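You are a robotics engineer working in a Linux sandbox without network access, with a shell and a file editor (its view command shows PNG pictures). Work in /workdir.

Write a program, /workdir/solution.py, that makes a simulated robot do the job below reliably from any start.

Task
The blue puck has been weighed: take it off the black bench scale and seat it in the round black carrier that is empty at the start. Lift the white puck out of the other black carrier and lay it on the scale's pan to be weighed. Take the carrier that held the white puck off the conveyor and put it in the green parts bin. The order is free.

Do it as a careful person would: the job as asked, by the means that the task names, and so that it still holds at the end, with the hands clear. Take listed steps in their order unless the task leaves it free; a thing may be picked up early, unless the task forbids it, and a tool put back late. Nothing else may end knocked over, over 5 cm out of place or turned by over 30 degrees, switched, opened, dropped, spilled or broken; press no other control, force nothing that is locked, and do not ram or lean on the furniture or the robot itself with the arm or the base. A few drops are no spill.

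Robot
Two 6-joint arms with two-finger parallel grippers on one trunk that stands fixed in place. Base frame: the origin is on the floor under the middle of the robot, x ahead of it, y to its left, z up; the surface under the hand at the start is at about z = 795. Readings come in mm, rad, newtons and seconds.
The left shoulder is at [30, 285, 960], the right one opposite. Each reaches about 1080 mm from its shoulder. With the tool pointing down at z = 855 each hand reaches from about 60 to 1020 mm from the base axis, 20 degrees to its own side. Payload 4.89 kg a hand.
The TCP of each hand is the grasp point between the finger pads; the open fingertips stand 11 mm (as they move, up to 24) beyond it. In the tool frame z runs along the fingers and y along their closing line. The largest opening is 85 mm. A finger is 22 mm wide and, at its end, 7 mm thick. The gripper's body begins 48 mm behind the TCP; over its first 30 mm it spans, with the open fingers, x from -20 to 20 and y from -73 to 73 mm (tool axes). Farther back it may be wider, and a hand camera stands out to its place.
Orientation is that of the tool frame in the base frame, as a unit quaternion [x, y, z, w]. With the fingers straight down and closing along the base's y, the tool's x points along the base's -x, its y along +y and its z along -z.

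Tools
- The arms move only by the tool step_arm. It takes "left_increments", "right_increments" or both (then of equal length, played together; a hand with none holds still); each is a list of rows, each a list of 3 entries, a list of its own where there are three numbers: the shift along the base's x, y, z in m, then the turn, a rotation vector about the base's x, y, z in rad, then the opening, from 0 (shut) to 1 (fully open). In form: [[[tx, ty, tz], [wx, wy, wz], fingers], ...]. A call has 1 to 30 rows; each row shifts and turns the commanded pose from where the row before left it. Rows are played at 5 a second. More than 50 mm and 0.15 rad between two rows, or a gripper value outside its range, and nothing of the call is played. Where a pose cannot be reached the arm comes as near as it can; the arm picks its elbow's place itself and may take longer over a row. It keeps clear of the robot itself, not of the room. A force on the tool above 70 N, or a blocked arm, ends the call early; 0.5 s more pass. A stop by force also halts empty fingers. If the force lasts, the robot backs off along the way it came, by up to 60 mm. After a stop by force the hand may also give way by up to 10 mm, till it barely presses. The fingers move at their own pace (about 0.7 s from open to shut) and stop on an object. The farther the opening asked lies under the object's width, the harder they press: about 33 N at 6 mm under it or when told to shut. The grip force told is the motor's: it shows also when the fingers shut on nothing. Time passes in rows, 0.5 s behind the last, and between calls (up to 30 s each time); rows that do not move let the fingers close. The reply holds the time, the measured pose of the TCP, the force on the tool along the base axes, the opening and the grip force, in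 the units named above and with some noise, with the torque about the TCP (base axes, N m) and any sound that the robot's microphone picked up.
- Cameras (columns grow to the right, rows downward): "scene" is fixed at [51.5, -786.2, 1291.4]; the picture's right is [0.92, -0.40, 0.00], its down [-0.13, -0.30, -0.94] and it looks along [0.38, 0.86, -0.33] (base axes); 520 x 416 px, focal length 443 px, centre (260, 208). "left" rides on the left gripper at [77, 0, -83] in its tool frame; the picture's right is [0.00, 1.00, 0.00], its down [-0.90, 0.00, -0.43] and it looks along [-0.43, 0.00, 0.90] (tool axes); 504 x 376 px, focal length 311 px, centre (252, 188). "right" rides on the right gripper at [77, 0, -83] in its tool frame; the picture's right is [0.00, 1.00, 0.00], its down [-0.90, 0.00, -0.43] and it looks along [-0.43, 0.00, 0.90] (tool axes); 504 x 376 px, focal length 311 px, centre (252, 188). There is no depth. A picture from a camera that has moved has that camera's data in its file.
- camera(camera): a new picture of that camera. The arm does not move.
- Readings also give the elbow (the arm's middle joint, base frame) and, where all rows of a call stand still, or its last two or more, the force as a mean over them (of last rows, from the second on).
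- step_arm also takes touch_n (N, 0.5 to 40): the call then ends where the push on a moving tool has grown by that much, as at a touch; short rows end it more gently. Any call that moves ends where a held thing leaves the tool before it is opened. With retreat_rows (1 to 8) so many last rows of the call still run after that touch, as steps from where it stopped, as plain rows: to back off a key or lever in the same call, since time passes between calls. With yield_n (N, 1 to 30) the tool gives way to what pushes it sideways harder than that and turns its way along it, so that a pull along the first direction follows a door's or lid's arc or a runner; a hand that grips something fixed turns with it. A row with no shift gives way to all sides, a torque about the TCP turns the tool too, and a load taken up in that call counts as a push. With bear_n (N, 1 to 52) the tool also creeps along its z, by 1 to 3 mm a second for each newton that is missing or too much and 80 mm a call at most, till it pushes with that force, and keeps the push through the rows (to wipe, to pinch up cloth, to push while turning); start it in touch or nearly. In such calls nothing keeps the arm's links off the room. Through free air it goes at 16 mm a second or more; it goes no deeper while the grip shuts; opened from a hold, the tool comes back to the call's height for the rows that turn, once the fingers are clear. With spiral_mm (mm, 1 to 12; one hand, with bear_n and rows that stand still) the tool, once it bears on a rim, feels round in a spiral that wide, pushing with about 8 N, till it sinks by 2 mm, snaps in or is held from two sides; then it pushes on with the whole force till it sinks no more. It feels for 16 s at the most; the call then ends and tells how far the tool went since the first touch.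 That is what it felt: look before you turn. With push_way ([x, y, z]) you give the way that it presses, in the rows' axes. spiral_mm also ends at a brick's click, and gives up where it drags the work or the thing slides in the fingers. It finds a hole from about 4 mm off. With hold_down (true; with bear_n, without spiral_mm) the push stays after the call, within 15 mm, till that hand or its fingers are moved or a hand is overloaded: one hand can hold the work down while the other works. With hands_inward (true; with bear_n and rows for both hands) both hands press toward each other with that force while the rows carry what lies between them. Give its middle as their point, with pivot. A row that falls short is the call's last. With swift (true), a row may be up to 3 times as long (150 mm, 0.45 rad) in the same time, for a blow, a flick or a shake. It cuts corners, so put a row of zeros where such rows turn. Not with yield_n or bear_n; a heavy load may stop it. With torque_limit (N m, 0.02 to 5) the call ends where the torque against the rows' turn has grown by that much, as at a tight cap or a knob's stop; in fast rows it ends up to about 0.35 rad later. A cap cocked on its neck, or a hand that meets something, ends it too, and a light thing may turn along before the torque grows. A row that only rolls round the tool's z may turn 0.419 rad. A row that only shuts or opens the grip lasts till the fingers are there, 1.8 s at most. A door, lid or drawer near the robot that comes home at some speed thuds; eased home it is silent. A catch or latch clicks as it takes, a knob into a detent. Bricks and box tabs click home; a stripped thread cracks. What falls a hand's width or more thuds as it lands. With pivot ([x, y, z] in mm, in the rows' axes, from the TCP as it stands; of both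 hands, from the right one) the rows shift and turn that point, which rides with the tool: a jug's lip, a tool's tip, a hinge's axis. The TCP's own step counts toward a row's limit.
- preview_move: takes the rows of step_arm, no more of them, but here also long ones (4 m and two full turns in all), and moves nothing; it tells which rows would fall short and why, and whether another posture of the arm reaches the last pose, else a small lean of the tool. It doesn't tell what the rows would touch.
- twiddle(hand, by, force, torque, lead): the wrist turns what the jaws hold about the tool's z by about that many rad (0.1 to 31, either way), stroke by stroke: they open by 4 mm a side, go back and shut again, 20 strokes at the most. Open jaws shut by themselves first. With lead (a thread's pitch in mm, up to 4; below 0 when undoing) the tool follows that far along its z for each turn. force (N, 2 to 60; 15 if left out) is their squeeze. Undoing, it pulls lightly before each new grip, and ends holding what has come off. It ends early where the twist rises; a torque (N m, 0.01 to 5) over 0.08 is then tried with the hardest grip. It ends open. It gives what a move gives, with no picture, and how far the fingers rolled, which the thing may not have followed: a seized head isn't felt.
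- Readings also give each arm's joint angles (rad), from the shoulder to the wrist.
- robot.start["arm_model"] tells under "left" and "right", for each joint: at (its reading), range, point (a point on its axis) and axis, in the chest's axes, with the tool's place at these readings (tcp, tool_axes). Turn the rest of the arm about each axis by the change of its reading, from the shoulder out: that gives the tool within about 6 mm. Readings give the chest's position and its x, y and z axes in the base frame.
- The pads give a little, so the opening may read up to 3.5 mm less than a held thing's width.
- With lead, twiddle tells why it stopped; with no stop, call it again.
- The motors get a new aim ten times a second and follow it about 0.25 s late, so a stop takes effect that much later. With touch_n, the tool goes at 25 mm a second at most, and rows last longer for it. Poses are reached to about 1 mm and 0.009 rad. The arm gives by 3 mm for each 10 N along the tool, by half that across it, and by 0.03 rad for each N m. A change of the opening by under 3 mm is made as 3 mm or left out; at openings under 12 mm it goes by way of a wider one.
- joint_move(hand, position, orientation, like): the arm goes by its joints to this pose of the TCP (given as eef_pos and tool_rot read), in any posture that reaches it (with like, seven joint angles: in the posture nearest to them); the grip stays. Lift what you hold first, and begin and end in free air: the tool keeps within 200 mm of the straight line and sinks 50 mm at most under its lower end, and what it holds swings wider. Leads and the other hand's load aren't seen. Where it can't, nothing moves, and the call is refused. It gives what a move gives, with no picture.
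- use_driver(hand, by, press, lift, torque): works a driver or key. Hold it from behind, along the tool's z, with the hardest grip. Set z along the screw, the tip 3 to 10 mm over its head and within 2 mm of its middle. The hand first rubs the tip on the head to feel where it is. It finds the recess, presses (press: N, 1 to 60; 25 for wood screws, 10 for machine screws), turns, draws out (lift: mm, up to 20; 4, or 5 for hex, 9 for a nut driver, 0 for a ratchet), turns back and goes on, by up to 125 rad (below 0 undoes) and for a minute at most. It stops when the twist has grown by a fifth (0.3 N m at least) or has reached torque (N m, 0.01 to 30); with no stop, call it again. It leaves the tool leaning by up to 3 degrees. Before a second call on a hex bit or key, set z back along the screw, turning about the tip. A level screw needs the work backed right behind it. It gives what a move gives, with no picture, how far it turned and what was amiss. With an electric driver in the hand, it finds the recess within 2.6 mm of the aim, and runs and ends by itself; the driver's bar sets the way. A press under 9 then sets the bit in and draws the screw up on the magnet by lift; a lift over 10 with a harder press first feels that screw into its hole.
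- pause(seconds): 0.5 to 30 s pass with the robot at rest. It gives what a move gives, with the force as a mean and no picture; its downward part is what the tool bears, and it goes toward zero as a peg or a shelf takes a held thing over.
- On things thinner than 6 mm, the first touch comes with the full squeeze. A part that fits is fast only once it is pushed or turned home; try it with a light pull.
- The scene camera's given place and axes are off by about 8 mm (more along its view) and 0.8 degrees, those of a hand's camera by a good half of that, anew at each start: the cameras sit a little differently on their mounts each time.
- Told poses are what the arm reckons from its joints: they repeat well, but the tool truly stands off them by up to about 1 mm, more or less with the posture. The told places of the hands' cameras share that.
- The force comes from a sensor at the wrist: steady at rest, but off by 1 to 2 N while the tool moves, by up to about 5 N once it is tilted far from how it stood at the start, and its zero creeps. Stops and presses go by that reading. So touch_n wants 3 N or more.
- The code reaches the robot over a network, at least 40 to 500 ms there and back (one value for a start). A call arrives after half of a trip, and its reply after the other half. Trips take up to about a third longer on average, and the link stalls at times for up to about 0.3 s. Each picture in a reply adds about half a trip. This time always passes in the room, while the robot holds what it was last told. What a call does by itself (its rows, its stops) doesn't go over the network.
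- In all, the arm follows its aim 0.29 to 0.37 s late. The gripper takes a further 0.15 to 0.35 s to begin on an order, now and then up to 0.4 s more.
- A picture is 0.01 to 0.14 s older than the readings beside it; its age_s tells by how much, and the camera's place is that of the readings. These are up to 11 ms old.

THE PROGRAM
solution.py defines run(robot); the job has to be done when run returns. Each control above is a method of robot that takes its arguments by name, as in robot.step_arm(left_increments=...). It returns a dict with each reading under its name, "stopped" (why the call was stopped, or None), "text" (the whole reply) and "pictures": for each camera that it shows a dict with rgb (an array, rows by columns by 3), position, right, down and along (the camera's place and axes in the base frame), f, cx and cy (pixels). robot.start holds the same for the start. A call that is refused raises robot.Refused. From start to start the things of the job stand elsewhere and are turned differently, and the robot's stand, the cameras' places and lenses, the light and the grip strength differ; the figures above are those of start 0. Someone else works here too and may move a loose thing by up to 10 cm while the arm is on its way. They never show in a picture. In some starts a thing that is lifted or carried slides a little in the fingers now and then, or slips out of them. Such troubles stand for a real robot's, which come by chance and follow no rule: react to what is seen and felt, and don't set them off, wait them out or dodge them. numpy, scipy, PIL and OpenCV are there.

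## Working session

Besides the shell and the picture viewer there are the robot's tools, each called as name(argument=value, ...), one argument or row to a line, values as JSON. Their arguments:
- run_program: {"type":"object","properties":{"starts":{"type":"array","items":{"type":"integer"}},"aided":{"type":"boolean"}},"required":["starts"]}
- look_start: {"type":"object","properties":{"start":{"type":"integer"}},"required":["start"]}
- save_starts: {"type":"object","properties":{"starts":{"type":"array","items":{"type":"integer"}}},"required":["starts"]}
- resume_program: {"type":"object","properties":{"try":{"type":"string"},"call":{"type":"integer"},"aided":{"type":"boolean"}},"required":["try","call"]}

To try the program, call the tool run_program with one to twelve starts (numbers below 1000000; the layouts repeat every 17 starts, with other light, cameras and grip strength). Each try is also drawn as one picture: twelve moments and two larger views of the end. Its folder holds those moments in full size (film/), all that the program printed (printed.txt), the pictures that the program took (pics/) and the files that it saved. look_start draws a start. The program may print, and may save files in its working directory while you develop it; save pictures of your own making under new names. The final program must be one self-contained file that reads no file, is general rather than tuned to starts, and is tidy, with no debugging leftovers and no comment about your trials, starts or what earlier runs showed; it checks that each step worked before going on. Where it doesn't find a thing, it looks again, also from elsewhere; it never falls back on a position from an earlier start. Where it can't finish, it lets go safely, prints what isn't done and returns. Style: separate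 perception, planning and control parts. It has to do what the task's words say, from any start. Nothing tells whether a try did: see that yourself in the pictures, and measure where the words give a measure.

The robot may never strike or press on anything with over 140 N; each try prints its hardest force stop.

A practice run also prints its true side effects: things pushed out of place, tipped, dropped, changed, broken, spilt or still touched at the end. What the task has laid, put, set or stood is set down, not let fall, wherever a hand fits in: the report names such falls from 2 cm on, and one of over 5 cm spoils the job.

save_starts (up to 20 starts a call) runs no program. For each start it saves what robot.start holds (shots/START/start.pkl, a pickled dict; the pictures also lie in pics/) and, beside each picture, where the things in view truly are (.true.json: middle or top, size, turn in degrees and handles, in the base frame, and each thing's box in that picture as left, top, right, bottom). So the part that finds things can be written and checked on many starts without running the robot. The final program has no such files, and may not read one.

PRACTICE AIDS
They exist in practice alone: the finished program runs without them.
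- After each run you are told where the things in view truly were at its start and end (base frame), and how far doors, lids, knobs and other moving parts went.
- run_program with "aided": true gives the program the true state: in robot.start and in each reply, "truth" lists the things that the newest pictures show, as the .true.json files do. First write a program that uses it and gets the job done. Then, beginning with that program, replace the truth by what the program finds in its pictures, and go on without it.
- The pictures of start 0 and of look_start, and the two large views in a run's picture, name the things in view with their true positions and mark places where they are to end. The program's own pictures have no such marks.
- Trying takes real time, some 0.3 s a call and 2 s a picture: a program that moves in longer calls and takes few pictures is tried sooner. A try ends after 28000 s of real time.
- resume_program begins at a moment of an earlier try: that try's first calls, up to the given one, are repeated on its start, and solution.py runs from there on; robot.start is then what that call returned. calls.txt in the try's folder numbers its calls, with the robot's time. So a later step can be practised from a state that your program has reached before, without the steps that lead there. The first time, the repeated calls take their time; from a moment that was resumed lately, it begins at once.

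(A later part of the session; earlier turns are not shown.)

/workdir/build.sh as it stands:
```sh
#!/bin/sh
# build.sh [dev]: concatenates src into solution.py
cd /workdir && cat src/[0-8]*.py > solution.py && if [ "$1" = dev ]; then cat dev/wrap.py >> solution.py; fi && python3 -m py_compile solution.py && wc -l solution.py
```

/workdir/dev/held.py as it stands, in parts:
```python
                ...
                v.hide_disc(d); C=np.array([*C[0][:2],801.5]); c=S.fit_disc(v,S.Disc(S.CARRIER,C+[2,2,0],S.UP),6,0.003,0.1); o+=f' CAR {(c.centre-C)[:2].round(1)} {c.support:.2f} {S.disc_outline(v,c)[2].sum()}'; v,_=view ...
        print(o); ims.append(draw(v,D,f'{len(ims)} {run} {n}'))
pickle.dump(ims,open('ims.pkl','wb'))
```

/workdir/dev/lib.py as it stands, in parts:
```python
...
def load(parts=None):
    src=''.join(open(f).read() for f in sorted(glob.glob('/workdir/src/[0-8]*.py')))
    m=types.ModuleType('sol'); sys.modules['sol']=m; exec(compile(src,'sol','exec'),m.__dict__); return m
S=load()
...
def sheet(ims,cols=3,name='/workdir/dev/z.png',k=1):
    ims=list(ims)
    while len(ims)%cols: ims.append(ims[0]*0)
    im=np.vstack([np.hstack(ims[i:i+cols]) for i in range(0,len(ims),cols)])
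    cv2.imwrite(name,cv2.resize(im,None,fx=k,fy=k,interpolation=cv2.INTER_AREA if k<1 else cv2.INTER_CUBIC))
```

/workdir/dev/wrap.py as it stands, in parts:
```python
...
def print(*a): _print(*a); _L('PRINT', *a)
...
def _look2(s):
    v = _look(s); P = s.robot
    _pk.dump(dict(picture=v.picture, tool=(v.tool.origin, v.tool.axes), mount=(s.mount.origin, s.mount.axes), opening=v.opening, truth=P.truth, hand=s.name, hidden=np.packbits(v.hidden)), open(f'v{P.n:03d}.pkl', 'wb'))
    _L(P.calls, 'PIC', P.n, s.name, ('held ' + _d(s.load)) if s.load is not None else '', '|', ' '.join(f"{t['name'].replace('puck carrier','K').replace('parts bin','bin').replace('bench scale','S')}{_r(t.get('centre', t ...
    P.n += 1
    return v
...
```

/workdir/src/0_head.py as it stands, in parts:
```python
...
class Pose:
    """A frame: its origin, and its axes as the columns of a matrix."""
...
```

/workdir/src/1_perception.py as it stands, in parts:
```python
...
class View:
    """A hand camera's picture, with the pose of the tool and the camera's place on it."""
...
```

View /workdir/runs/007_start4/film.png

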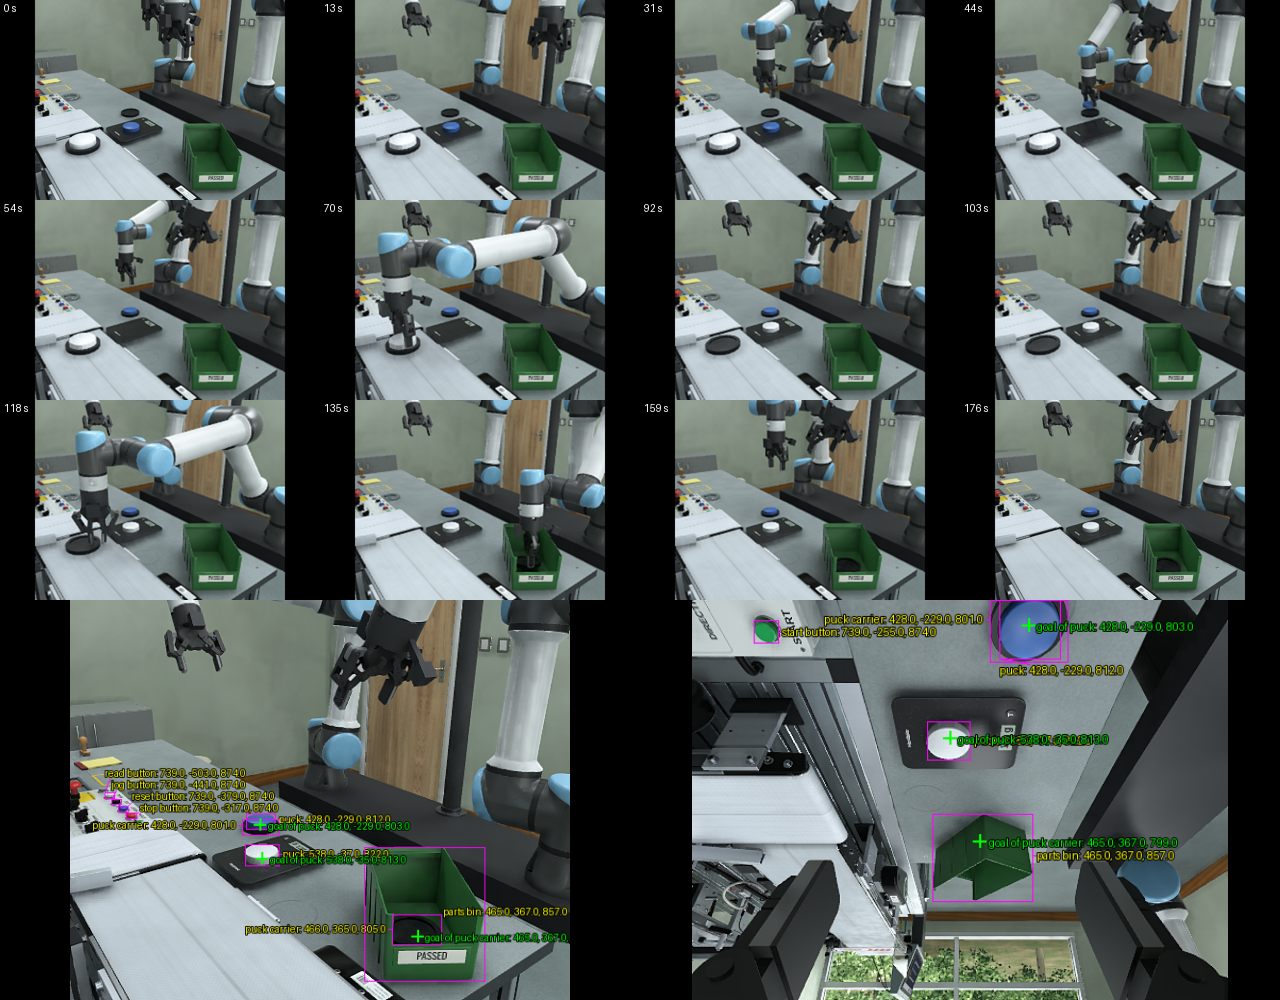

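```bash
cd /workdir && sed -i "s/_L(P.calls, 'PIC', P.n, s.name, /_L(P.calls, 'PIC', P.n, s.name, _r(s.pose.origin, 1), /" dev/wrap.py && ./build.sh dev && cat > dev/sum.py <<'EOF'
import sys,glob,re
for d in sorted(glob.glob('/workdir/runs/'+sys.argv[1]+'_*')):
    L=open(d+'/log.txt').read().split('\n'); print('==',d.split('/')[-1],len(L))
    for i,l in enumerate(L):
        if l.startswith('PRINT') or 'EXC' in l or 'left the tool' in l or (l.startswith('   spot') and 'None' in l) or ('stopped' in l and 'changed by' not in l): print('  ',i,re.sub(r'\.0\b','',l)[:150])
EOF
cat > dev/lg.py <<'EOF'
import sys,re
L=open('/workdir/runs/'+sys.argv[1]+'/log.txt').read().split('\n')
for i in range(int(sys.argv[2]),min(len(L),int(sys.argv[3]))):
    l=re.sub(r'\.0\b','',L[i]).replace(', ',',').replace("{'touch_n': 4}",'T').replace('the force on the tool changed by as much as was a','touch')
    l=re.sub(r'stopped in row (\d+) \(\w+ hand\):',r'@\1',l); l=re.sub(r' (S|bin|carrier)\[[^]]*\]','',l) if len(sys.argv)<5 else l
    print(i,l[:190])
EOF
cat > dev/vp.py <<'EOF'
from lib import *
def V(run,n,keep=False):
    r=pickle.load(open(f'/workdir/runs/{run}/v{n:03d}.pkl','rb')); v=S.View(r['picture'],S.Pose(*r['tool']),S.Pose(*r['mount']),r['opening'])
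    if keep: v.hidden=np.unpackbits(r['hidden']).reshape(v.hidden.shape)
    return v,r
if __name__=='__main__':
    ims=[]
    for a in sys.argv[1:]:
        run,ns=a.split(':')
        for n in ns.split(','):
            v,r=V(run,int(n)); im=v.picture['rgb'][:,:,::-1].copy(); cv2.putText(im,f'{run} {n}',(5,18),0,0.5,(0,255,255),2); ims.append(im)
    sheet(ims,min(3,len(ims)) if len(ims)!=4 else 2)
EOF
```

```text
1286 solution.py
```

run_program(
  starts=[0,1,3,5,6,7,8,9],
  aided=true,
)

```text
start 0: the program ran to its end; ended at 220 s after 157 calls; force stops 0; side effects: none; picture: runs/008_start0/film.png
truly, at the start (base frame, mm): puck middle [488.0, -135.0, 822.0], turned -90.0 degrees; carrier top [266.0, -159.0, 803.0], turned 57.0 degrees; puck middle [796.0, 114.0, 963.0], turned -90.0 degrees; bench scale pan top [488.0, -135.0, 813.0], turned -90.0 degrees; puck carrier middle [796.0, 114.0, 952.0], turned -90.0 degrees; good bin top [332.0, 181.0, 799.0], turned -175.0 degrees; start button middle [689.0, -355.0, 874.0], slid to -0.0 (shut 0.0, open 4.0); stop button middle [689.0, -417.0, 874.0], slid to -0.0 (shut 0.0, open 4.0); reset button middle [689.0, -479.0, 874.0], slid to -0.0 (shut 0.0, open 4.0); direction switch middle [790.0, -370.0, 881.0], turned to -30.0 degrees (shut -30.0, open 30.0); jog button middle [689.0, -541.0, 874.0], slid to -0.0 (shut 0.0, open 4.0); camera hold switch middle [790.0, -465.0, 881.0], turned to -30.0 degrees (shut -30.0, open 30.0); parts bin middle [332.0, 181.0, 857.0], turned -175.0 degrees; read button middle [689.0, -603.0, 874.0], slid to -0.0 (shut 0.0, open 4.0); speed dial middle [790.0, -560.0, 881.0], turned to 0.0 degrees (shut -60.0, open 60.0); bench scale middle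 [470.0, -135.0, 804.0], turned -90.0 degrees
truly, at the end (base frame, mm): puck middle [266.0, -159.0, 812.0], turned -89.0 degrees; carrier top [266.0, -159.0, 803.0], turned 57.0 degrees; puck middle [491.0, -136.0, 822.0], turned -90.0 degrees; bench scale pan top [488.0, -135.0, 813.0], turned -90.0 degrees; puck carrier middle [336.0, 196.0, 805.0], turned -29.0 degrees; good bin top [332.0, 181.0, 799.0], turned -175.0 degrees; parts bin middle [332.0, 181.0, 857.0], turned -175.0 degrees; start button middle [689.0, -355.0, 874.0], slid to -0.0 (shut 0.0, open 4.0)
truly, parts that move: start button slides from 0 (shut) to 4 (open) mm: -0 at the start, -0 to -0 on the way, -0 at the end; stop button slides from 0 (shut) to 4 (open) mm: -0 at the start, -0 to -0 on the way, -0 at the end; reset button slides from 0 (shut) to 4 (open) mm: -0 at the start, -0 to -0 on the way, -0 at the end; direction switch turns from -30 (shut) to 30 (open) degrees: -30 at the start, -30 to -30 on the way, -30 at the end; jog button slides from 0 (shut) to 4 (open) mm: -0 at the start, -0 to -0 on the way, -0 at the end; camera hold switch turns from -30 (shut) to 30 (open) degrees: -30 at the start, -30 to -30 on the way, -30 at the end; read button slides from 0 (shut) to 4 (open) mm: -0 at the start, -0 to -0 on the way, -0 at the end; speed dial turns from -60 (shut) to 60 (open) degrees: 0 at the start, 0 to 0 on the way, 0 at the end
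Setback: the conveyor's carrier slipped out of the fingers.
All three steps are done.

start 1: the program ran to its end; ended at 215 s after 172 calls; force stops 0; side effects: none; picture: runs/008_start1/film.png
truly, at the start (base frame, mm): puck middle [538.0, -35.0, 822.0], turned -90.0 degrees; carrier top [451.0, -211.0, 803.0], turned -15.0 degrees; puck middle [846.0, 214.0, 963.0], turned -90.0 degrees; bench scale pan top [538.0, -35.0, 813.0], turned -90.0 degrees; puck carrier middle [846.0, 214.0, 952.0], turned -90.0 degrees; good bin top [486.0, 321.0, 799.0], turned -37.0 degrees; parts bin middle [486.0, 321.0, 857.0], turned -37.0 degrees; bench scale tare button middle [434.0, -90.0, 814.0], slid to -0.0 (shut 0.0, open 2.0); puck carrier middle [451.0, -211.0, 801.0], turned -15.0 degrees
truly, at the end (base frame, mm): puck middle [451.0, -213.0, 812.0], turned -86.0 degrees; carrier top [451.0, -213.0, 803.0], turned -15.0 degrees; puck middle [539.0, -38.0, 822.0], turned -94.0 degrees; bench scale pan top [538.0, -35.0, 813.0], turned -90.0 degrees; puck carrier middle [470.0, 294.0, 805.0], turned -69.0 degrees; good bin top [486.0, 321.0, 799.0], turned -37.0 degrees; parts bin middle [486.0, 321.0, 857.0], turned -37.0 degrees; stop button middle [739.0, -317.0, 874.0], slid to -0.0 (shut 0.0, open 4.0); reset button middle [739.0, -379.0, 874.0], slid to -0.0 (shut 0.0, open 4.0); start button middle [739.0, -255.0, 874.0], slid to -0.0 (shut 0.0, open 4.0); jog button middle [739.0, -441.0, 874.0], slid to -0.0 (shut 0.0, open 4.0); puck carrier middle [451.0, -213.0, 801.0], turned -15.0 degrees; read button middle [739.0, -503.0, 874.0], slid to -0.0 (shut 0.0, open 4.0)
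truly, parts that move: bench scale tare button slides from 0 (shut) to 2 (open) mm: -0 at the start, -0 to 0.1 on the way, -0 at the end; start button slides from 0 (shut) to 4 (open) mm: -0 at the start, -0 to -0 on the way, -0 at the end; stop button slides from 0 (shut) to 4 (open) mm: -0 at the start, -0 to -0 on the way, -0 at the end; reset button slides from 0 (shut) to 4 (open) mm: -0 at the start, -0 to -0 on the way, -0 at the end; jog button slides from 0 (shut) to 4 (open) mm: -0 at the start, -0 to -0 on the way, -0 at the end; read button slides from 0 (shut) to 4 (open) mm: -0 at the start, -0 to -0 on the way, -0 at the end; direction switch turns from -30 (shut) to 30 (open) degrees: -30 at the start, -30 to -30 on the way, -30 at the end; camera hold switch turns from -30 (shut) to 30 (open) degrees: -30 at the start, -30 to -30 on the way, -30 at the end
Setback: the blue puck slipped out of the fingers.
Setback: the blue puck slipped out of the fingers.
Setback: the conveyor's carrier slipped out of the fingers.
solution.py:1267: RuntimeWarning: invalid value encountered in arccos
  _L(s.calls, f't{s.t}', h, len(k[h + '_increments']), {a: b for a, b in k.items() if 'incr' not in a} or '', rep[h + '_eef_pos'], 'yaw', _r(np.degrees(tool_yaw(Pose(0, R)))), 'tip', _r(np.degrees(np.arccos(-R[2, 2]))), 'F', rep[h + '_wrist_force'], 'o', rep[h + '_opening'], (rep['stopped'] or '')[:80])
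solution.py:1244: RuntimeWarning: invalid value encountered in cast
  def _r(x, n=0): return np.round(x, n).tolist() if n else np.round(x).astype(int).tolist()
All three steps are done.

start 3: the program ran to its end; ended at 219 s after 156 calls; force stops 0; side effects: puck was dropped, not set down; picture: runs/008_start3/film.png
truly, at the start (base frame, mm): puck middle [538.0, -85.0, 822.0], turned -90.0 degrees; carrier top [483.0, -320.0, 803.0], turned -7.0 degrees; puck middle [846.0, 164.0, 963.0], turned -90.0 degrees; bench scale pan top [538.0, -85.0, 813.0], turned -90.0 degrees; puck carrier middle [846.0, 164.0, 952.0], turned -90.0 degrees; good bin top [488.0, 154.0, 799.0], turned -163.0 degrees; parts bin middle [488.0, 154.0, 857.0], turned -163.0 degrees; bench scale tare button middle [434.0, -140.0, 814.0], slid to -0.0 (shut 0.0, open 2.0); start button middle [739.0, -305.0, 874.0], slid to -0.0 (shut 0.0, open 4.0); bench scale middle [520.0, -85.0, 804.0], turned -90.0 degrees; puck carrier middle [483.0, -320.0, 801.0], turned -7.0 degrees; stop button middle [739.0, -367.0, 874.0], slid to -0.0 (shut 0.0, open 4.0)
truly, at the end (base frame, mm): puck middle [483.0, -320.0, 812.0], turned -90.0 degrees; carrier top [483.0, -320.0, 803.0], turned -7.0 degrees; puck middle [540.0, -86.0, 822.0], turned -83.0 degrees; bench scale pan top [538.0, -85.0, 813.0], turned -90.0 degrees; puck carrier middle [500.0, 126.0, 805.0], turned -130.0 degrees; good bin top [488.0, 154.0, 799.0], turned -163.0 degrees; parts bin middle [488.0, 154.0, 857.0], turned -163.0 degrees; stop button middle [739.0, -367.0, 874.0], slid to -0.0 (shut 0.0, open 4.0); reset button middle [739.0, -429.0, 874.0], slid to -0.0 (shut 0.0, open 4.0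); start button middle [739.0, -305.0, 874.0], slid to -0.0 (shut 0.0, open 4.0); jog button middle [739.0, -491.0, 874.0], slid to -0.0 (shut 0.0, open 4.0); puck carrier middle [483.0, -320.0, 801.0], turned -7.0 degrees
truly, parts that move: bench scale tare button slides from 0 (shut) to 2 (open) mm: -0 at the start, -0 to -0 on the way, -0 at the end; start button slides from 0 (shut) to 4 (open) mm: -0 at the start, -0 to -0 on the way, -0 at the end; stop button slides from 0 (shut) to 4 (open) mm: -0 at the start, -0 to -0 on the way, -0 at the end; reset button slides from 0 (shut) to 4 (open) mm: -0 at the start, -0 to -0 on the way, -0 at the end; jog button slides from 0 (shut) to 4 (open) mm: -0 at the start, -0 to -0 on the way, -0 at the end; read button slides from 0 (shut) to 4 (open) mm: -0 at the start, -0 to -0 on the way, -0 at the end; direction switch turns from -30 (shut) to 30 (open) degrees: -30 at the start, -30 to -30 on the way, -30 at the end; camera hold switch turns from -30 (shut) to 30 (open) degrees: -30 at the start, -30 to -30 on the way, -30 at the end
Setback: the white puck slipped out of the fingers.
Setback: the conveyor's carrier slipped out of the fingers.
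All three steps are done.

start 5: the program ran to its end; ended at 165 s after 126 calls; force stops 0; side effects: none; picture: runs/008_start5/film.png
truly, at the start (base frame, mm): puck middle [588.0, -85.0, 822.0], turned -90.0 degrees; carrier top [688.0, -290.0, 803.0], turned 123.0 degrees; puck middle [896.0, 164.0, 963.0], turned -90.0 degrees; bench scale pan top [588.0, -85.0, 813.0], turned -90.0 degrees; puck carrier middle [896.0, 164.0, 952.0], turned -90.0 degrees; good bin top [485.0, 375.0, 799.0], turned -174.0 degrees; parts bin middle [485.0, 375.0, 857.0], turned -174.0 degrees; bench scale tare button middle [484.0, -140.0, 814.0], slid to -0.0 (shut 0.0, open 2.0); bench scale middle [570.0, -85.0, 804.0], turned -90.0 degrees
truly, at the end (base frame, mm): puck middle [688.0, -290.0, 812.0], turned -100.0 degrees; carrier top [688.0, -290.0, 803.0], turned 124.0 degrees; puck middle [589.0, -89.0, 822.0], turned -90.0 degrees; bench scale pan top [588.0, -85.0, 813.0], turned -90.0 degrees; puck carrier middle [493.0, 348.0, 805.0], turned -142.0 degrees; good bin top [485.0, 375.0, 799.0], turned -174.0 degrees; stop button middle [789.0, -367.0, 874.0], slid to -0.0 (shut 0.0, open 4.0); reset button middle [789.0, -429.0, 874.0], slid to -0.0 (shut 0.0, open 4.0); start button middle [789.0, -305.0, 874.0], slid to -0.0 (shut 0.0, open 4.0); jog button middle [789.0, -491.0, 874.0], slid to -0.0 (shut 0.0, open 4.0); parts bin middle [485.0, 375.0, 857.0], turned -174.0 degrees; read button middle [789.0, -553.0, 874.0], slid to -0.0 (shut 0.0, open 4.0); puck carrier middle [688.0, -290.0, 801.0], turned 124.0 degrees
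truly, parts that move: bench scale tare button slides from 0 (shut) to 2 (open) mm: -0 at the start, -0 to -0 on the way, -0 at the end; stop button slides from 0 (shut) to 4 (open) mm: -0 at the start, -0 to -0 on the way, -0 at the end; reset button slides from 0 (shut) to 4 (open) mm: -0 at the start, -0 to -0 on the way, -0 at the end; start button slides from 0 (shut) to 4 (open) mm: -0 at the start, -0 to -0 on the way, -0 at the end; jog button slides from 0 (shut) to 4 (open) mm: -0 at the start, -0 to -0 on the way, -0 at the end; read button slides from 0 (shut) to 4 (open) mm: -0 at the start, -0 to -0 on the way, -0 at the end; direction switch turns from -30 (shut) to 30 (open) degrees: -30 at the start, -30 to -30 on the way, -30 at the end; camera hold switch turns from -30 (shut) to 30 (open) degrees: -30 at the start, -30 to -30 on the way, -30 at the end
All three steps are done.

start 6: the program ran to its end; ended at 538 s after 985 calls; force stops 0; side effects: carrier is still touched; picture: runs/008_start6/film.png
truly, at the start (base frame, mm): puck middle [588.0, -85.0, 822.0], turned -90.0 degrees; carrier top [606.0, -272.0, 803.0], turned -81.0 degrees; puck middle [896.0, 164.0, 963.0], turned -90.0 degrees; bench scale pan top [588.0, -85.0, 813.0], turned -90.0 degrees; puck carrier middle [896.0, 164.0, 952.0], turned -90.0 degrees; good bin top [487.0, 167.0, 799.0], turned 57.0 degrees; bench scale tare button middle [484.0, -140.0, 814.0], slid to -0.0 (shut 0.0, open 2.0); parts bin middle [487.0, 167.0, 857.0], turned 57.0 degrees; bench scale middle [570.0, -85.0, 804.0], turned -90.0 degrees
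truly, at the end (base frame, mm): puck middle [607.0, -272.0, 812.0], turned -90.0 degrees; carrier top [606.0, -272.0, 803.0], turned -80.0 degrees; puck middle [591.0, -85.0, 822.0], turned -90.0 degrees; bench scale pan top [588.0, -85.0, 813.0], turned -90.0 degrees; puck carrier middle [942.0, 183.0, 985.0], turned -89.0 degrees; stop button middle [789.0, -367.0, 874.0], slid to -0.0 (shut 0.0, open 4.0); reset button middle [789.0, -429.0, 874.0], slid to -0.0 (shut 0.0, open 4.0); start button middle [789.0, -305.0, 874.0], slid to -0.0 (shut 0.0, open 4.0); puck carrier middle [606.0, -272.0, 801.0], turned -80.0 degrees
truly, parts that move: bench scale tare button slides from 0 (shut) to 2 (open) mm: -0 at the start, -0 to -0 on the way, -0 at the end; stop button slides from 0 (shut) to 4 (open) mm: -0 at the start, -0 to -0 on the way, -0 at the end; reset button slides from 0 (shut) to 4 (open) mm: -0 at the start, -0 to -0 on the way, -0 at the end; start button slides from 0 (shut) to 4 (open) mm: -0 at the start, -0 to -0 on the way, -0 at the end; read button slides from 0 (shut) to 4 (open) mm: -0 at the start, -0 to -0 on the way, -0 at the end; direction switch turns from -30 (shut) to 30 (open) degrees: -30 at the start, -30 to -30 on the way, -30 at the end; camera hold switch turns from -30 (shut) to 30 (open) degrees: -30 at the start, -30 to -30 on the way, -30 at the end; jog button slides from 0 (shut) to 4 (open) mm: -0 at the start, -0 to -0 on the way, -0 at the end
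Setback: there is no room to set the conveyor's carrier down.
Setback: there is no room to set the conveyor's carrier down.
Setback: the conveyor's carrier is nowhere to be seen.
Setback: there is no room to set the conveyor's carrier down.
Setback: the conveyor's carrier is nowhere to be seen.
Setback: there is no room to set the conveyor's carrier down.
Not done: putting the conveyor's carrier in the bin.

start 7: the program ran to its end; ended at 153 s after 120 calls; force stops 0; side effects: none; picture: runs/008_start7/film.png
truly, at the start (base frame, mm): puck middle [538.0, -35.0, 822.0], turned -90.0 degrees; carrier top [484.0, -203.0, 803.0], turned 0.0 degrees; puck middle [846.0, 214.0, 963.0], turned -90.0 degrees; bench scale pan top [538.0, -35.0, 813.0], turned -90.0 degrees; puck carrier middle [846.0, 214.0, 952.0], turned -90.0 degrees; good bin top [395.0, 380.0, 799.0], turned -2.0 degrees; bench scale tare button middle [434.0, -90.0, 814.0], slid to -0.0 (shut 0.0, open 2.0); parts bin middle [395.0, 380.0, 857.0], turned -2.0 degrees; start button middle [739.0, -255.0, 874.0], slid to -0.0 (shut 0.0, open 4.0); bench scale middle [520.0, -35.0, 804.0], turned -90.0 degrees; puck carrier middle [484.0, -203.0, 801.0], turned 0.0 degrees; reset button middle [739.0, -379.0, 874.0], slid to -0.0 (shut 0.0, open 4.0); direction switch middle [840.0, -270.0, 881.0], turned to -30.0 degrees (shut -30.0, open 30.0)
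truly, at the end (base frame, mm): puck middle [483.0, -203.0, 812.0], turned -93.0 degrees; carrier top [484.0, -203.0, 803.0], turned 0.0 degrees; puck middle [536.0, -32.0, 822.0], turned -90.0 degrees; bench scale pan top [538.0, -35.0, 813.0], turned -90.0 degrees; puck carrier middle [400.0, 364.0, 805.0], turned -151.0 degrees; good bin top [395.0, 380.0, 799.0], turned -2.0 degrees; start button middle [739.0, -255.0, 874.0], slid to -0.0 (shut 0.0, open 4.0); parts bin middle [395.0, 380.0, 857.0], turned -2.0 degrees; puck carrier middle [484.0, -203.0, 801.0], turned 0.0 degrees
truly, parts that move: bench scale tare button slides from 0 (shut) to 2 (open) mm: -0 at the start, -0 to -0 on the way, -0 at the end; start button slides from 0 (shut) to 4 (open) mm: -0 at the start, -0 to -0 on the way, -0 at the end; reset button slides from 0 (shut) to 4 (open) mm: -0 at the start, -0 to -0 on the way, -0 at the end; direction switch turns from -30 (shut) to 30 (open) degrees: -30 at the start, -30 to -30 on the way, -30 at the end; stop button slides from 0 (shut) to 4 (open) mm: -0 at the start, -0 to -0 on the way, -0 at the end; camera hold switch turns from -30 (shut) to 30 (open) degrees: -30 at the start, -30 to -30 on the way, -30 at the end; speed dial turns from -60 (shut) to 60 (open) degrees: 0 at the start, 0 to 0 on the way, 0 at the end
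solution.py:1267: RuntimeWarning: invalid value encountered in arccos
  _L(s.calls, f't{s.t}', h, len(k[h + '_increments']), {a: b for a, b in k.items() if 'incr' not in a} or '', rep[h + '_eef_pos'], 'yaw', _r(np.degrees(tool_yaw(Pose(0, R)))), 'tip', _r(np.degrees(np.arccos(-R[2, 2]))), 'F', rep[h + '_wrist_force'], 'o', rep[h + '_opening'], (rep['stopped'] or '')[:80])
solution.py:1244: RuntimeWarning: invalid value encountered in cast
  def _r(x, n=0): return np.round(x, n).tolist() if n else np.round(x).astype(int).tolist()
All three steps are done.

start 8: the program ran to its end; ended at 197 s after 146 calls; force stops 0; side effects: none; picture: runs/008_start8/film.png
truly, at the start (base frame, mm): puck middle [538.0, -85.0, 822.0], turned -90.0 degrees; carrier top [576.0, -272.0, 803.0], turned -52.0 degrees; puck middle [846.0, 164.0, 963.0], turned -90.0 degrees; bench scale pan top [538.0, -85.0, 813.0], turned -90.0 degrees; puck carrier middle [846.0, 164.0, 952.0], turned -90.0 degrees; good bin top [470.0, 171.0, 799.0], turned 16.0 degrees; start button middle [739.0, -305.0, 874.0], slid to -0.0 (shut 0.0, open 4.0); stop button middle [739.0, -367.0, 874.0], slid to -0.0 (shut 0.0, open 4.0); reset button middle [739.0, -429.0, 874.0], slid to -0.0 (shut 0.0, open 4.0); puck carrier middle [576.0, -272.0, 801.0], turned -52.0 degrees; jog button middle [739.0, -491.0, 874.0], slid to -0.0 (shut 0.0, open 4.0); parts bin middle [470.0, 171.0, 857.0], turned 16.0 degrees; bench scale tare button middle [434.0, -140.0, 814.0], slid to -0.0 (shut 0.0, open 2.0); direction switch middle [840.0, -320.0, 881.0], turned to -30.0 degrees (shut -30.0, open 30.0); read button middle [739.0, -553.0, 874.0], slid to -0.0 (shut 0.0, open 4.0);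 camera hold switch middle [840.0, -415.0, 881.0], turned to -30.0 degrees (shut -30.0, open 30.0)
truly, at the end (base frame, mm): puck middle [575.0, -271.0, 812.0], turned -93.0 degrees; carrier top [576.0, -272.0, 803.0], turned -52.0 degrees; puck middle [535.0, -85.0, 822.0], turned -86.0 degrees; bench scale pan top [538.0, -85.0, 813.0], turned -90.0 degrees; puck carrier middle [483.0, 147.0, 805.0], turned -82.0 degrees; good bin top [470.0, 171.0, 799.0], turned 16.0 degrees; parts bin middle [470.0, 171.0, 857.0], turned 16.0 degrees; stop button middle [739.0, -367.0, 874.0], slid to -0.0 (shut 0.0, open 4.0); start button middle [739.0, -305.0, 874.0], slid to -0.0 (shut 0.0, open 4.0); puck carrier middle [576.0, -272.0, 801.0], turned -52.0 degrees
truly, parts that move: start button slides from 0 (shut) to 4 (open) mm: -0 at the start, -0 to -0 on the way, -0 at the end; stop button slides from 0 (shut) to 4 (open) mm: -0 at the start, -0 to -0 on the way, -0 at the end; reset button slides from 0 (shut) to 4 (open) mm: -0 at the start, -0 to -0 on the way, -0 at the end; jog button slides from 0 (shut) to 4 (open) mm: -0 at the start, -0 to -0 on the way, -0 at the end; bench scale tare button slides from 0 (shut) to 2 (open) mm: -0 at the start, -0 to -0 on the way, -0 at the end; direction switch turns from -30 (shut) to 30 (open) degrees: -30 at the start, -30 to -30 on the way, -30 at the end; read button slides from 0 (shut) to 4 (open) mm: -0 at the start, -0 to -0 on the way, -0 at the end; camera hold switch turns from -30 (shut) to 30 (open) degrees: -30 at the start, -30 to -30 on the way, -30 at the end
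Setback: the conveyor's carrier did not come to rest where it should.
Setback: the conveyor's carrier slipped out of the fingers.
All three steps are done.

start 9: the program ran to its end; ended at 166 s after 135 calls; force stops 0; side effects: none; picture: runs/008_start9/film.png
truly, at the start (base frame, mm): puck middle [538.0, -135.0, 822.0], turned -90.0 degrees; carrier top [523.0, -397.0, 803.0], turned 95.0 degrees; puck middle [846.0, 114.0, 963.0], turned -90.0 degrees; bench scale pan top [538.0, -135.0, 813.0], turned -90.0 degrees; puck carrier middle [846.0, 114.0, 952.0], turned -90.0 degrees; parts bin middle [384.0, 289.0, 857.0], turned -122.0 degrees; bench scale tare button middle [434.0, -190.0, 814.0], slid to -0.0 (shut 0.0, open 2.0)
truly, at the end (base frame, mm): puck middle [522.0, -396.0, 812.0], turned -90.0 degrees; carrier top [523.0, -397.0, 803.0], turned 95.0 degrees; puck middle [537.0, -136.0, 822.0], turned -86.0 degrees; bench scale pan top [538.0, -135.0, 813.0], turned -90.0 degrees; puck carrier middle [402.0, 279.0, 805.0], turned -92.0 degrees; good bin top [384.0, 289.0, 799.0], turned -122.0 degrees; stop button middle [739.0, -417.0, 874.0], slid to -0.0 (shut 0.0, open 4.0); reset button middle [739.0, -479.0, 874.0], slid to -0.0 (shut 0.0, open 4.0); start button middle [739.0, -355.0, 874.0], slid to -0.0 (shut 0.0, open 4.0); puck carrier middle [523.0, -397.0, 801.0], turned 95.0 degrees; parts bin middle [384.0, 289.0, 857.0], turned -122.0 degrees; jog button middle [739.0, -541.0, 874.0], slid to -0.0 (shut 0.0, open 4.0); read button middle [739.0, -603.0, 874.0], slid to -0.0 (shut 0.0, open 4.0)
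truly, parts that move: bench scale tare button slides from 0 (shut) to 2 (open) mm: -0 at the start, -0 to -0 on the way, -0 at the end; start button slides from 0 (shut) to 4 (open) mm: -0 at the start, -0 to -0 on the way, -0 at the end; stop button slides from 0 (shut) to 4 (open) mm: -0 at the start, -0 to -0 on the way, -0 at the end; reset button slides from 0 (shut) to 4 (open) mm: -0 at the start, -0 to -0 on the way, -0 at the end; jog button slides from 0 (shut) to 4 (open) mm: -0 at the start, -0 to -0 on the way, -0 at the end; read button slides from 0 (shut) to 4 (open) mm: -0 at the start, -0 to -0 on the way, -0 at the end; direction switch turns from -30 (shut) to 30 (open) degrees: -30 at the start, -30 to -30 on the way, -30 at the end; camera hold switch turns from -30 (shut) to 30 (open) degrees: -30 at the start, -30 to -30 on the way, -30 at the end
Setback: the white puck slipped out of the fingers.
Setback: the conveyor's carrier slipped out of the fingers.
All three steps are done.
```

```bash
cd /workdir; wc -l src/*; cat build.sh; cat src/0_head.py
```

```text
  181 src/0_head.py
  397 src/1_perception.py
  100 src/2_room.py
  150 src/3_planning.py
  107 src/4_control.py
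  300 src/5_job.py
 1235 total
#!/bin/sh
# build.sh [dev]: concatenates src into solution.py
cd /workdir && cat src/[0-8]*.py > solution.py && if [ "$1" = dev ]; then cat dev/wrap.py >> solution.py; fi && python3 -m py_compile solution.py && wc -l solution.py
"""Seat the blue puck, lay the white puck on the scale, and bin the carrier that held it.

Lengths are in mm and angles in rad, in the robot's base frame unless a name says otherwise.
The parts are: dimensions and geometry, perception, planning, control, and the job itself.
"""
from dataclasses import dataclass, replace
from functools import cached_property, lru_cache
from itertools import islice, product

import cv2
import numpy as np
from scipy.optimize import minimize
from scipy.spatial.transform import Rotation

# ======================================================================================
# Dimensions and geometry
# ======================================================================================

TABLE_Z, BELT_Z = 795.0, 945.0
UP = np.array([0.0, 0.0, 1.0])

RECESS_RADIUS, RECESS_DEPTH = 39.5, 5.0
SCALE_LENGTH, SCALE_WIDTH, SCALE_HEIGHT = 220.0, 170.0, 18.0
PAN_OFFSET, PAN_HALF_WIDTH = 18.0, 70.0      # the pan's middle lies away from the display
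DISPLAY_OFFSET, DISPLAY_SIZE = 86.0, (24.5, 60.5)
BIN_LENGTH, BIN_WIDTH, BIN_HEIGHT = 235.0, 150.0, 125.0
BIN_WALL, BIN_FLOOR, BIN_FRONT_HEIGHT = 7.0, 4.0, 65.0

# The conveyor's parts, as x and y ranges from the carrier's stopping place, and their tops.
CONVEYOR_PARTS = [((-112, 500), (-900, 900), BELT_Z),            # belts and frame
                  ((-120, 500), (-320, -90), BELT_Z),            # the cross belt's end
                  ((-152, 0), (175, 450), BELT_Z - 20),          # motor cover
                  ((-142, 200), (-900, -415), BELT_Z - 45),      # control panel
                  ((50, 500), (-115, -62), BELT_Z + 48),         # guide rail
                  ((115, 500), (-115, 900), BELT_Z + 80)]        # fittings behind the belt

FULL_OPENING = 85.0
PAD_HALF_WIDTH, PAD_THICKNESS = 11.0, 7.0


@dataclass(frozen=True)
class Kind:
    """A sort of round thing, and the picture channel in which it stands out."""
    name: str
    radius: float
    height: float
    channel: str


BLUE_PUCK = Kind("blue puck", 38.0, 19.0, "blueness")
WHITE_PUCK = Kind("white puck", 38.0, 19.0, "brightness")
CARRIER = Kind("carrier", 50.0, 13.0, "darkness")


@dataclass(frozen=True)
class Pose:
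    """A frame: its origin, and its axes as the columns of a matrix."""
    origin: np.ndarray
    axes: np.ndarray

    @property
    def yaw(self):
        return float(np.arctan2(self.axes[1, 0], self.axes[0, 0]))

    def to_outer(self, points):
        return np.asarray(points) @ self.axes.T + self.origin

    def to_inner(self, points):
        return (np.asarray(points) - self.origin) @ self.axes

    def __matmul__(self, inner):
        return Pose(self.to_outer(inner.origin), self.axes @ inner.axes)

    def inverse(self):
        return Pose(-self.origin @ self.axes, self.axes.T)

    def shifted(self, shift):
        return Pose(self.origin + shift, self.axes)

    def at_height(self, z):
        return self.shifted(UP * (z - self.origin[2]))


@dataclass(frozen=True)
class Disc:
    """A puck or carrier.

    support is the share of its outline that a picture bore out; sunk is the depth of its foot
    that a recess hides.
    """
    kind: Kind
    centre: np.ndarray
    normal: np.ndarray
    support: float = 0.0
    sunk: float = 0.0

    @property
    def tilt(self):
        return float(np.arccos(min(1.0, abs(self.normal[2]))))

    @property
    def lowest(self):
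        return (self.centre[2] - self.kind.height / 2 * np.cos(self.tilt)
                - self.kind.radius * np.sin(self.tilt))

    @property
    def top(self):
        return self.centre + self.normal * self.kind.height / 2

    def distance(self, points):
        axial = (points - self.centre) @ self.normal
        radial = np.linalg.norm(points - self.centre - axial[..., None] * self.normal, axis=-1)
        return outside(np.stack([radial - self.kind.radius, abs(axial) - self.kind.height / 2], -1))

    def carried_by(self, pose):
        return replace(self, centre=pose.to_outer(self.centre), normal=pose.axes @ self.normal)

    def circle(self, radius, lift, count=72):
        """Points of a circle about the disc's axis, lift above its middle."""
        angles = np.arange(count) * 2 * np.pi / count
        flat = np.column_stack([radius * np.cos(angles), radius * np.sin(angles),
                                np.full(count, lift)])
        return flat @ turn_between(UP, self.normal).T + self.centre


@dataclass(frozen=True)
class Block:
    """A box, given by its x, y and z ranges in a frame."""
    frame: Pose
    ranges: tuple

    def distance(self, points):
        low, high = np.transpose(self.ranges)
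        inner = self.frame.to_inner(points)
        return outside(np.maximum(low - inner, inner - high))


def outside(gaps):
    """The distance to a body from the gaps along its axes; below zero inside it."""
    return np.linalg.norm(np.maximum(gaps, 0), axis=-1) + np.minimum(gaps.max(axis=-1), 0)


def turn(vector):
    return Rotation.from_rotvec(vector).as_matrix()


def turn_vector(matrix):
    return Rotation.from_matrix(matrix).as_rotvec()


def turn_between(source, target):
    """The least turn that takes one unit vector to another."""
    axis = np.cross(source, target)
    sine = np.linalg.norm(axis)
    return np.eye(3) if sine < 1e-9 else turn(axis / sine * np.arctan2(sine, source @ target))


def unit(vectors):
    return vectors / np.maximum(np.linalg.norm(vectors, axis=-1, keepdims=True), 1e-9)


def heading(angle):
    return np.array([np.cos(angle), np.sin(angle), 0.0])


def flat_distance(a, b):
    return float(np.linalg.norm((a - b)[:2]))


def on_table(x, y, yaw):
    return Pose(np.array([x, y, TABLE_Z]), turn(UP * yaw))


def box_corners(xs, ys, zs):
    return np.array([[x, y, z] for x in xs for y in ys for z in zs], float)


def fingertip_reach(opening):
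    """How far the fingertips stand beyond the TCP: they swing on 57.5 mm links."""
    return float(np.sqrt(57.5 ** 2 - (opening / 2 - 5.5) ** 2) - 33.0)
```

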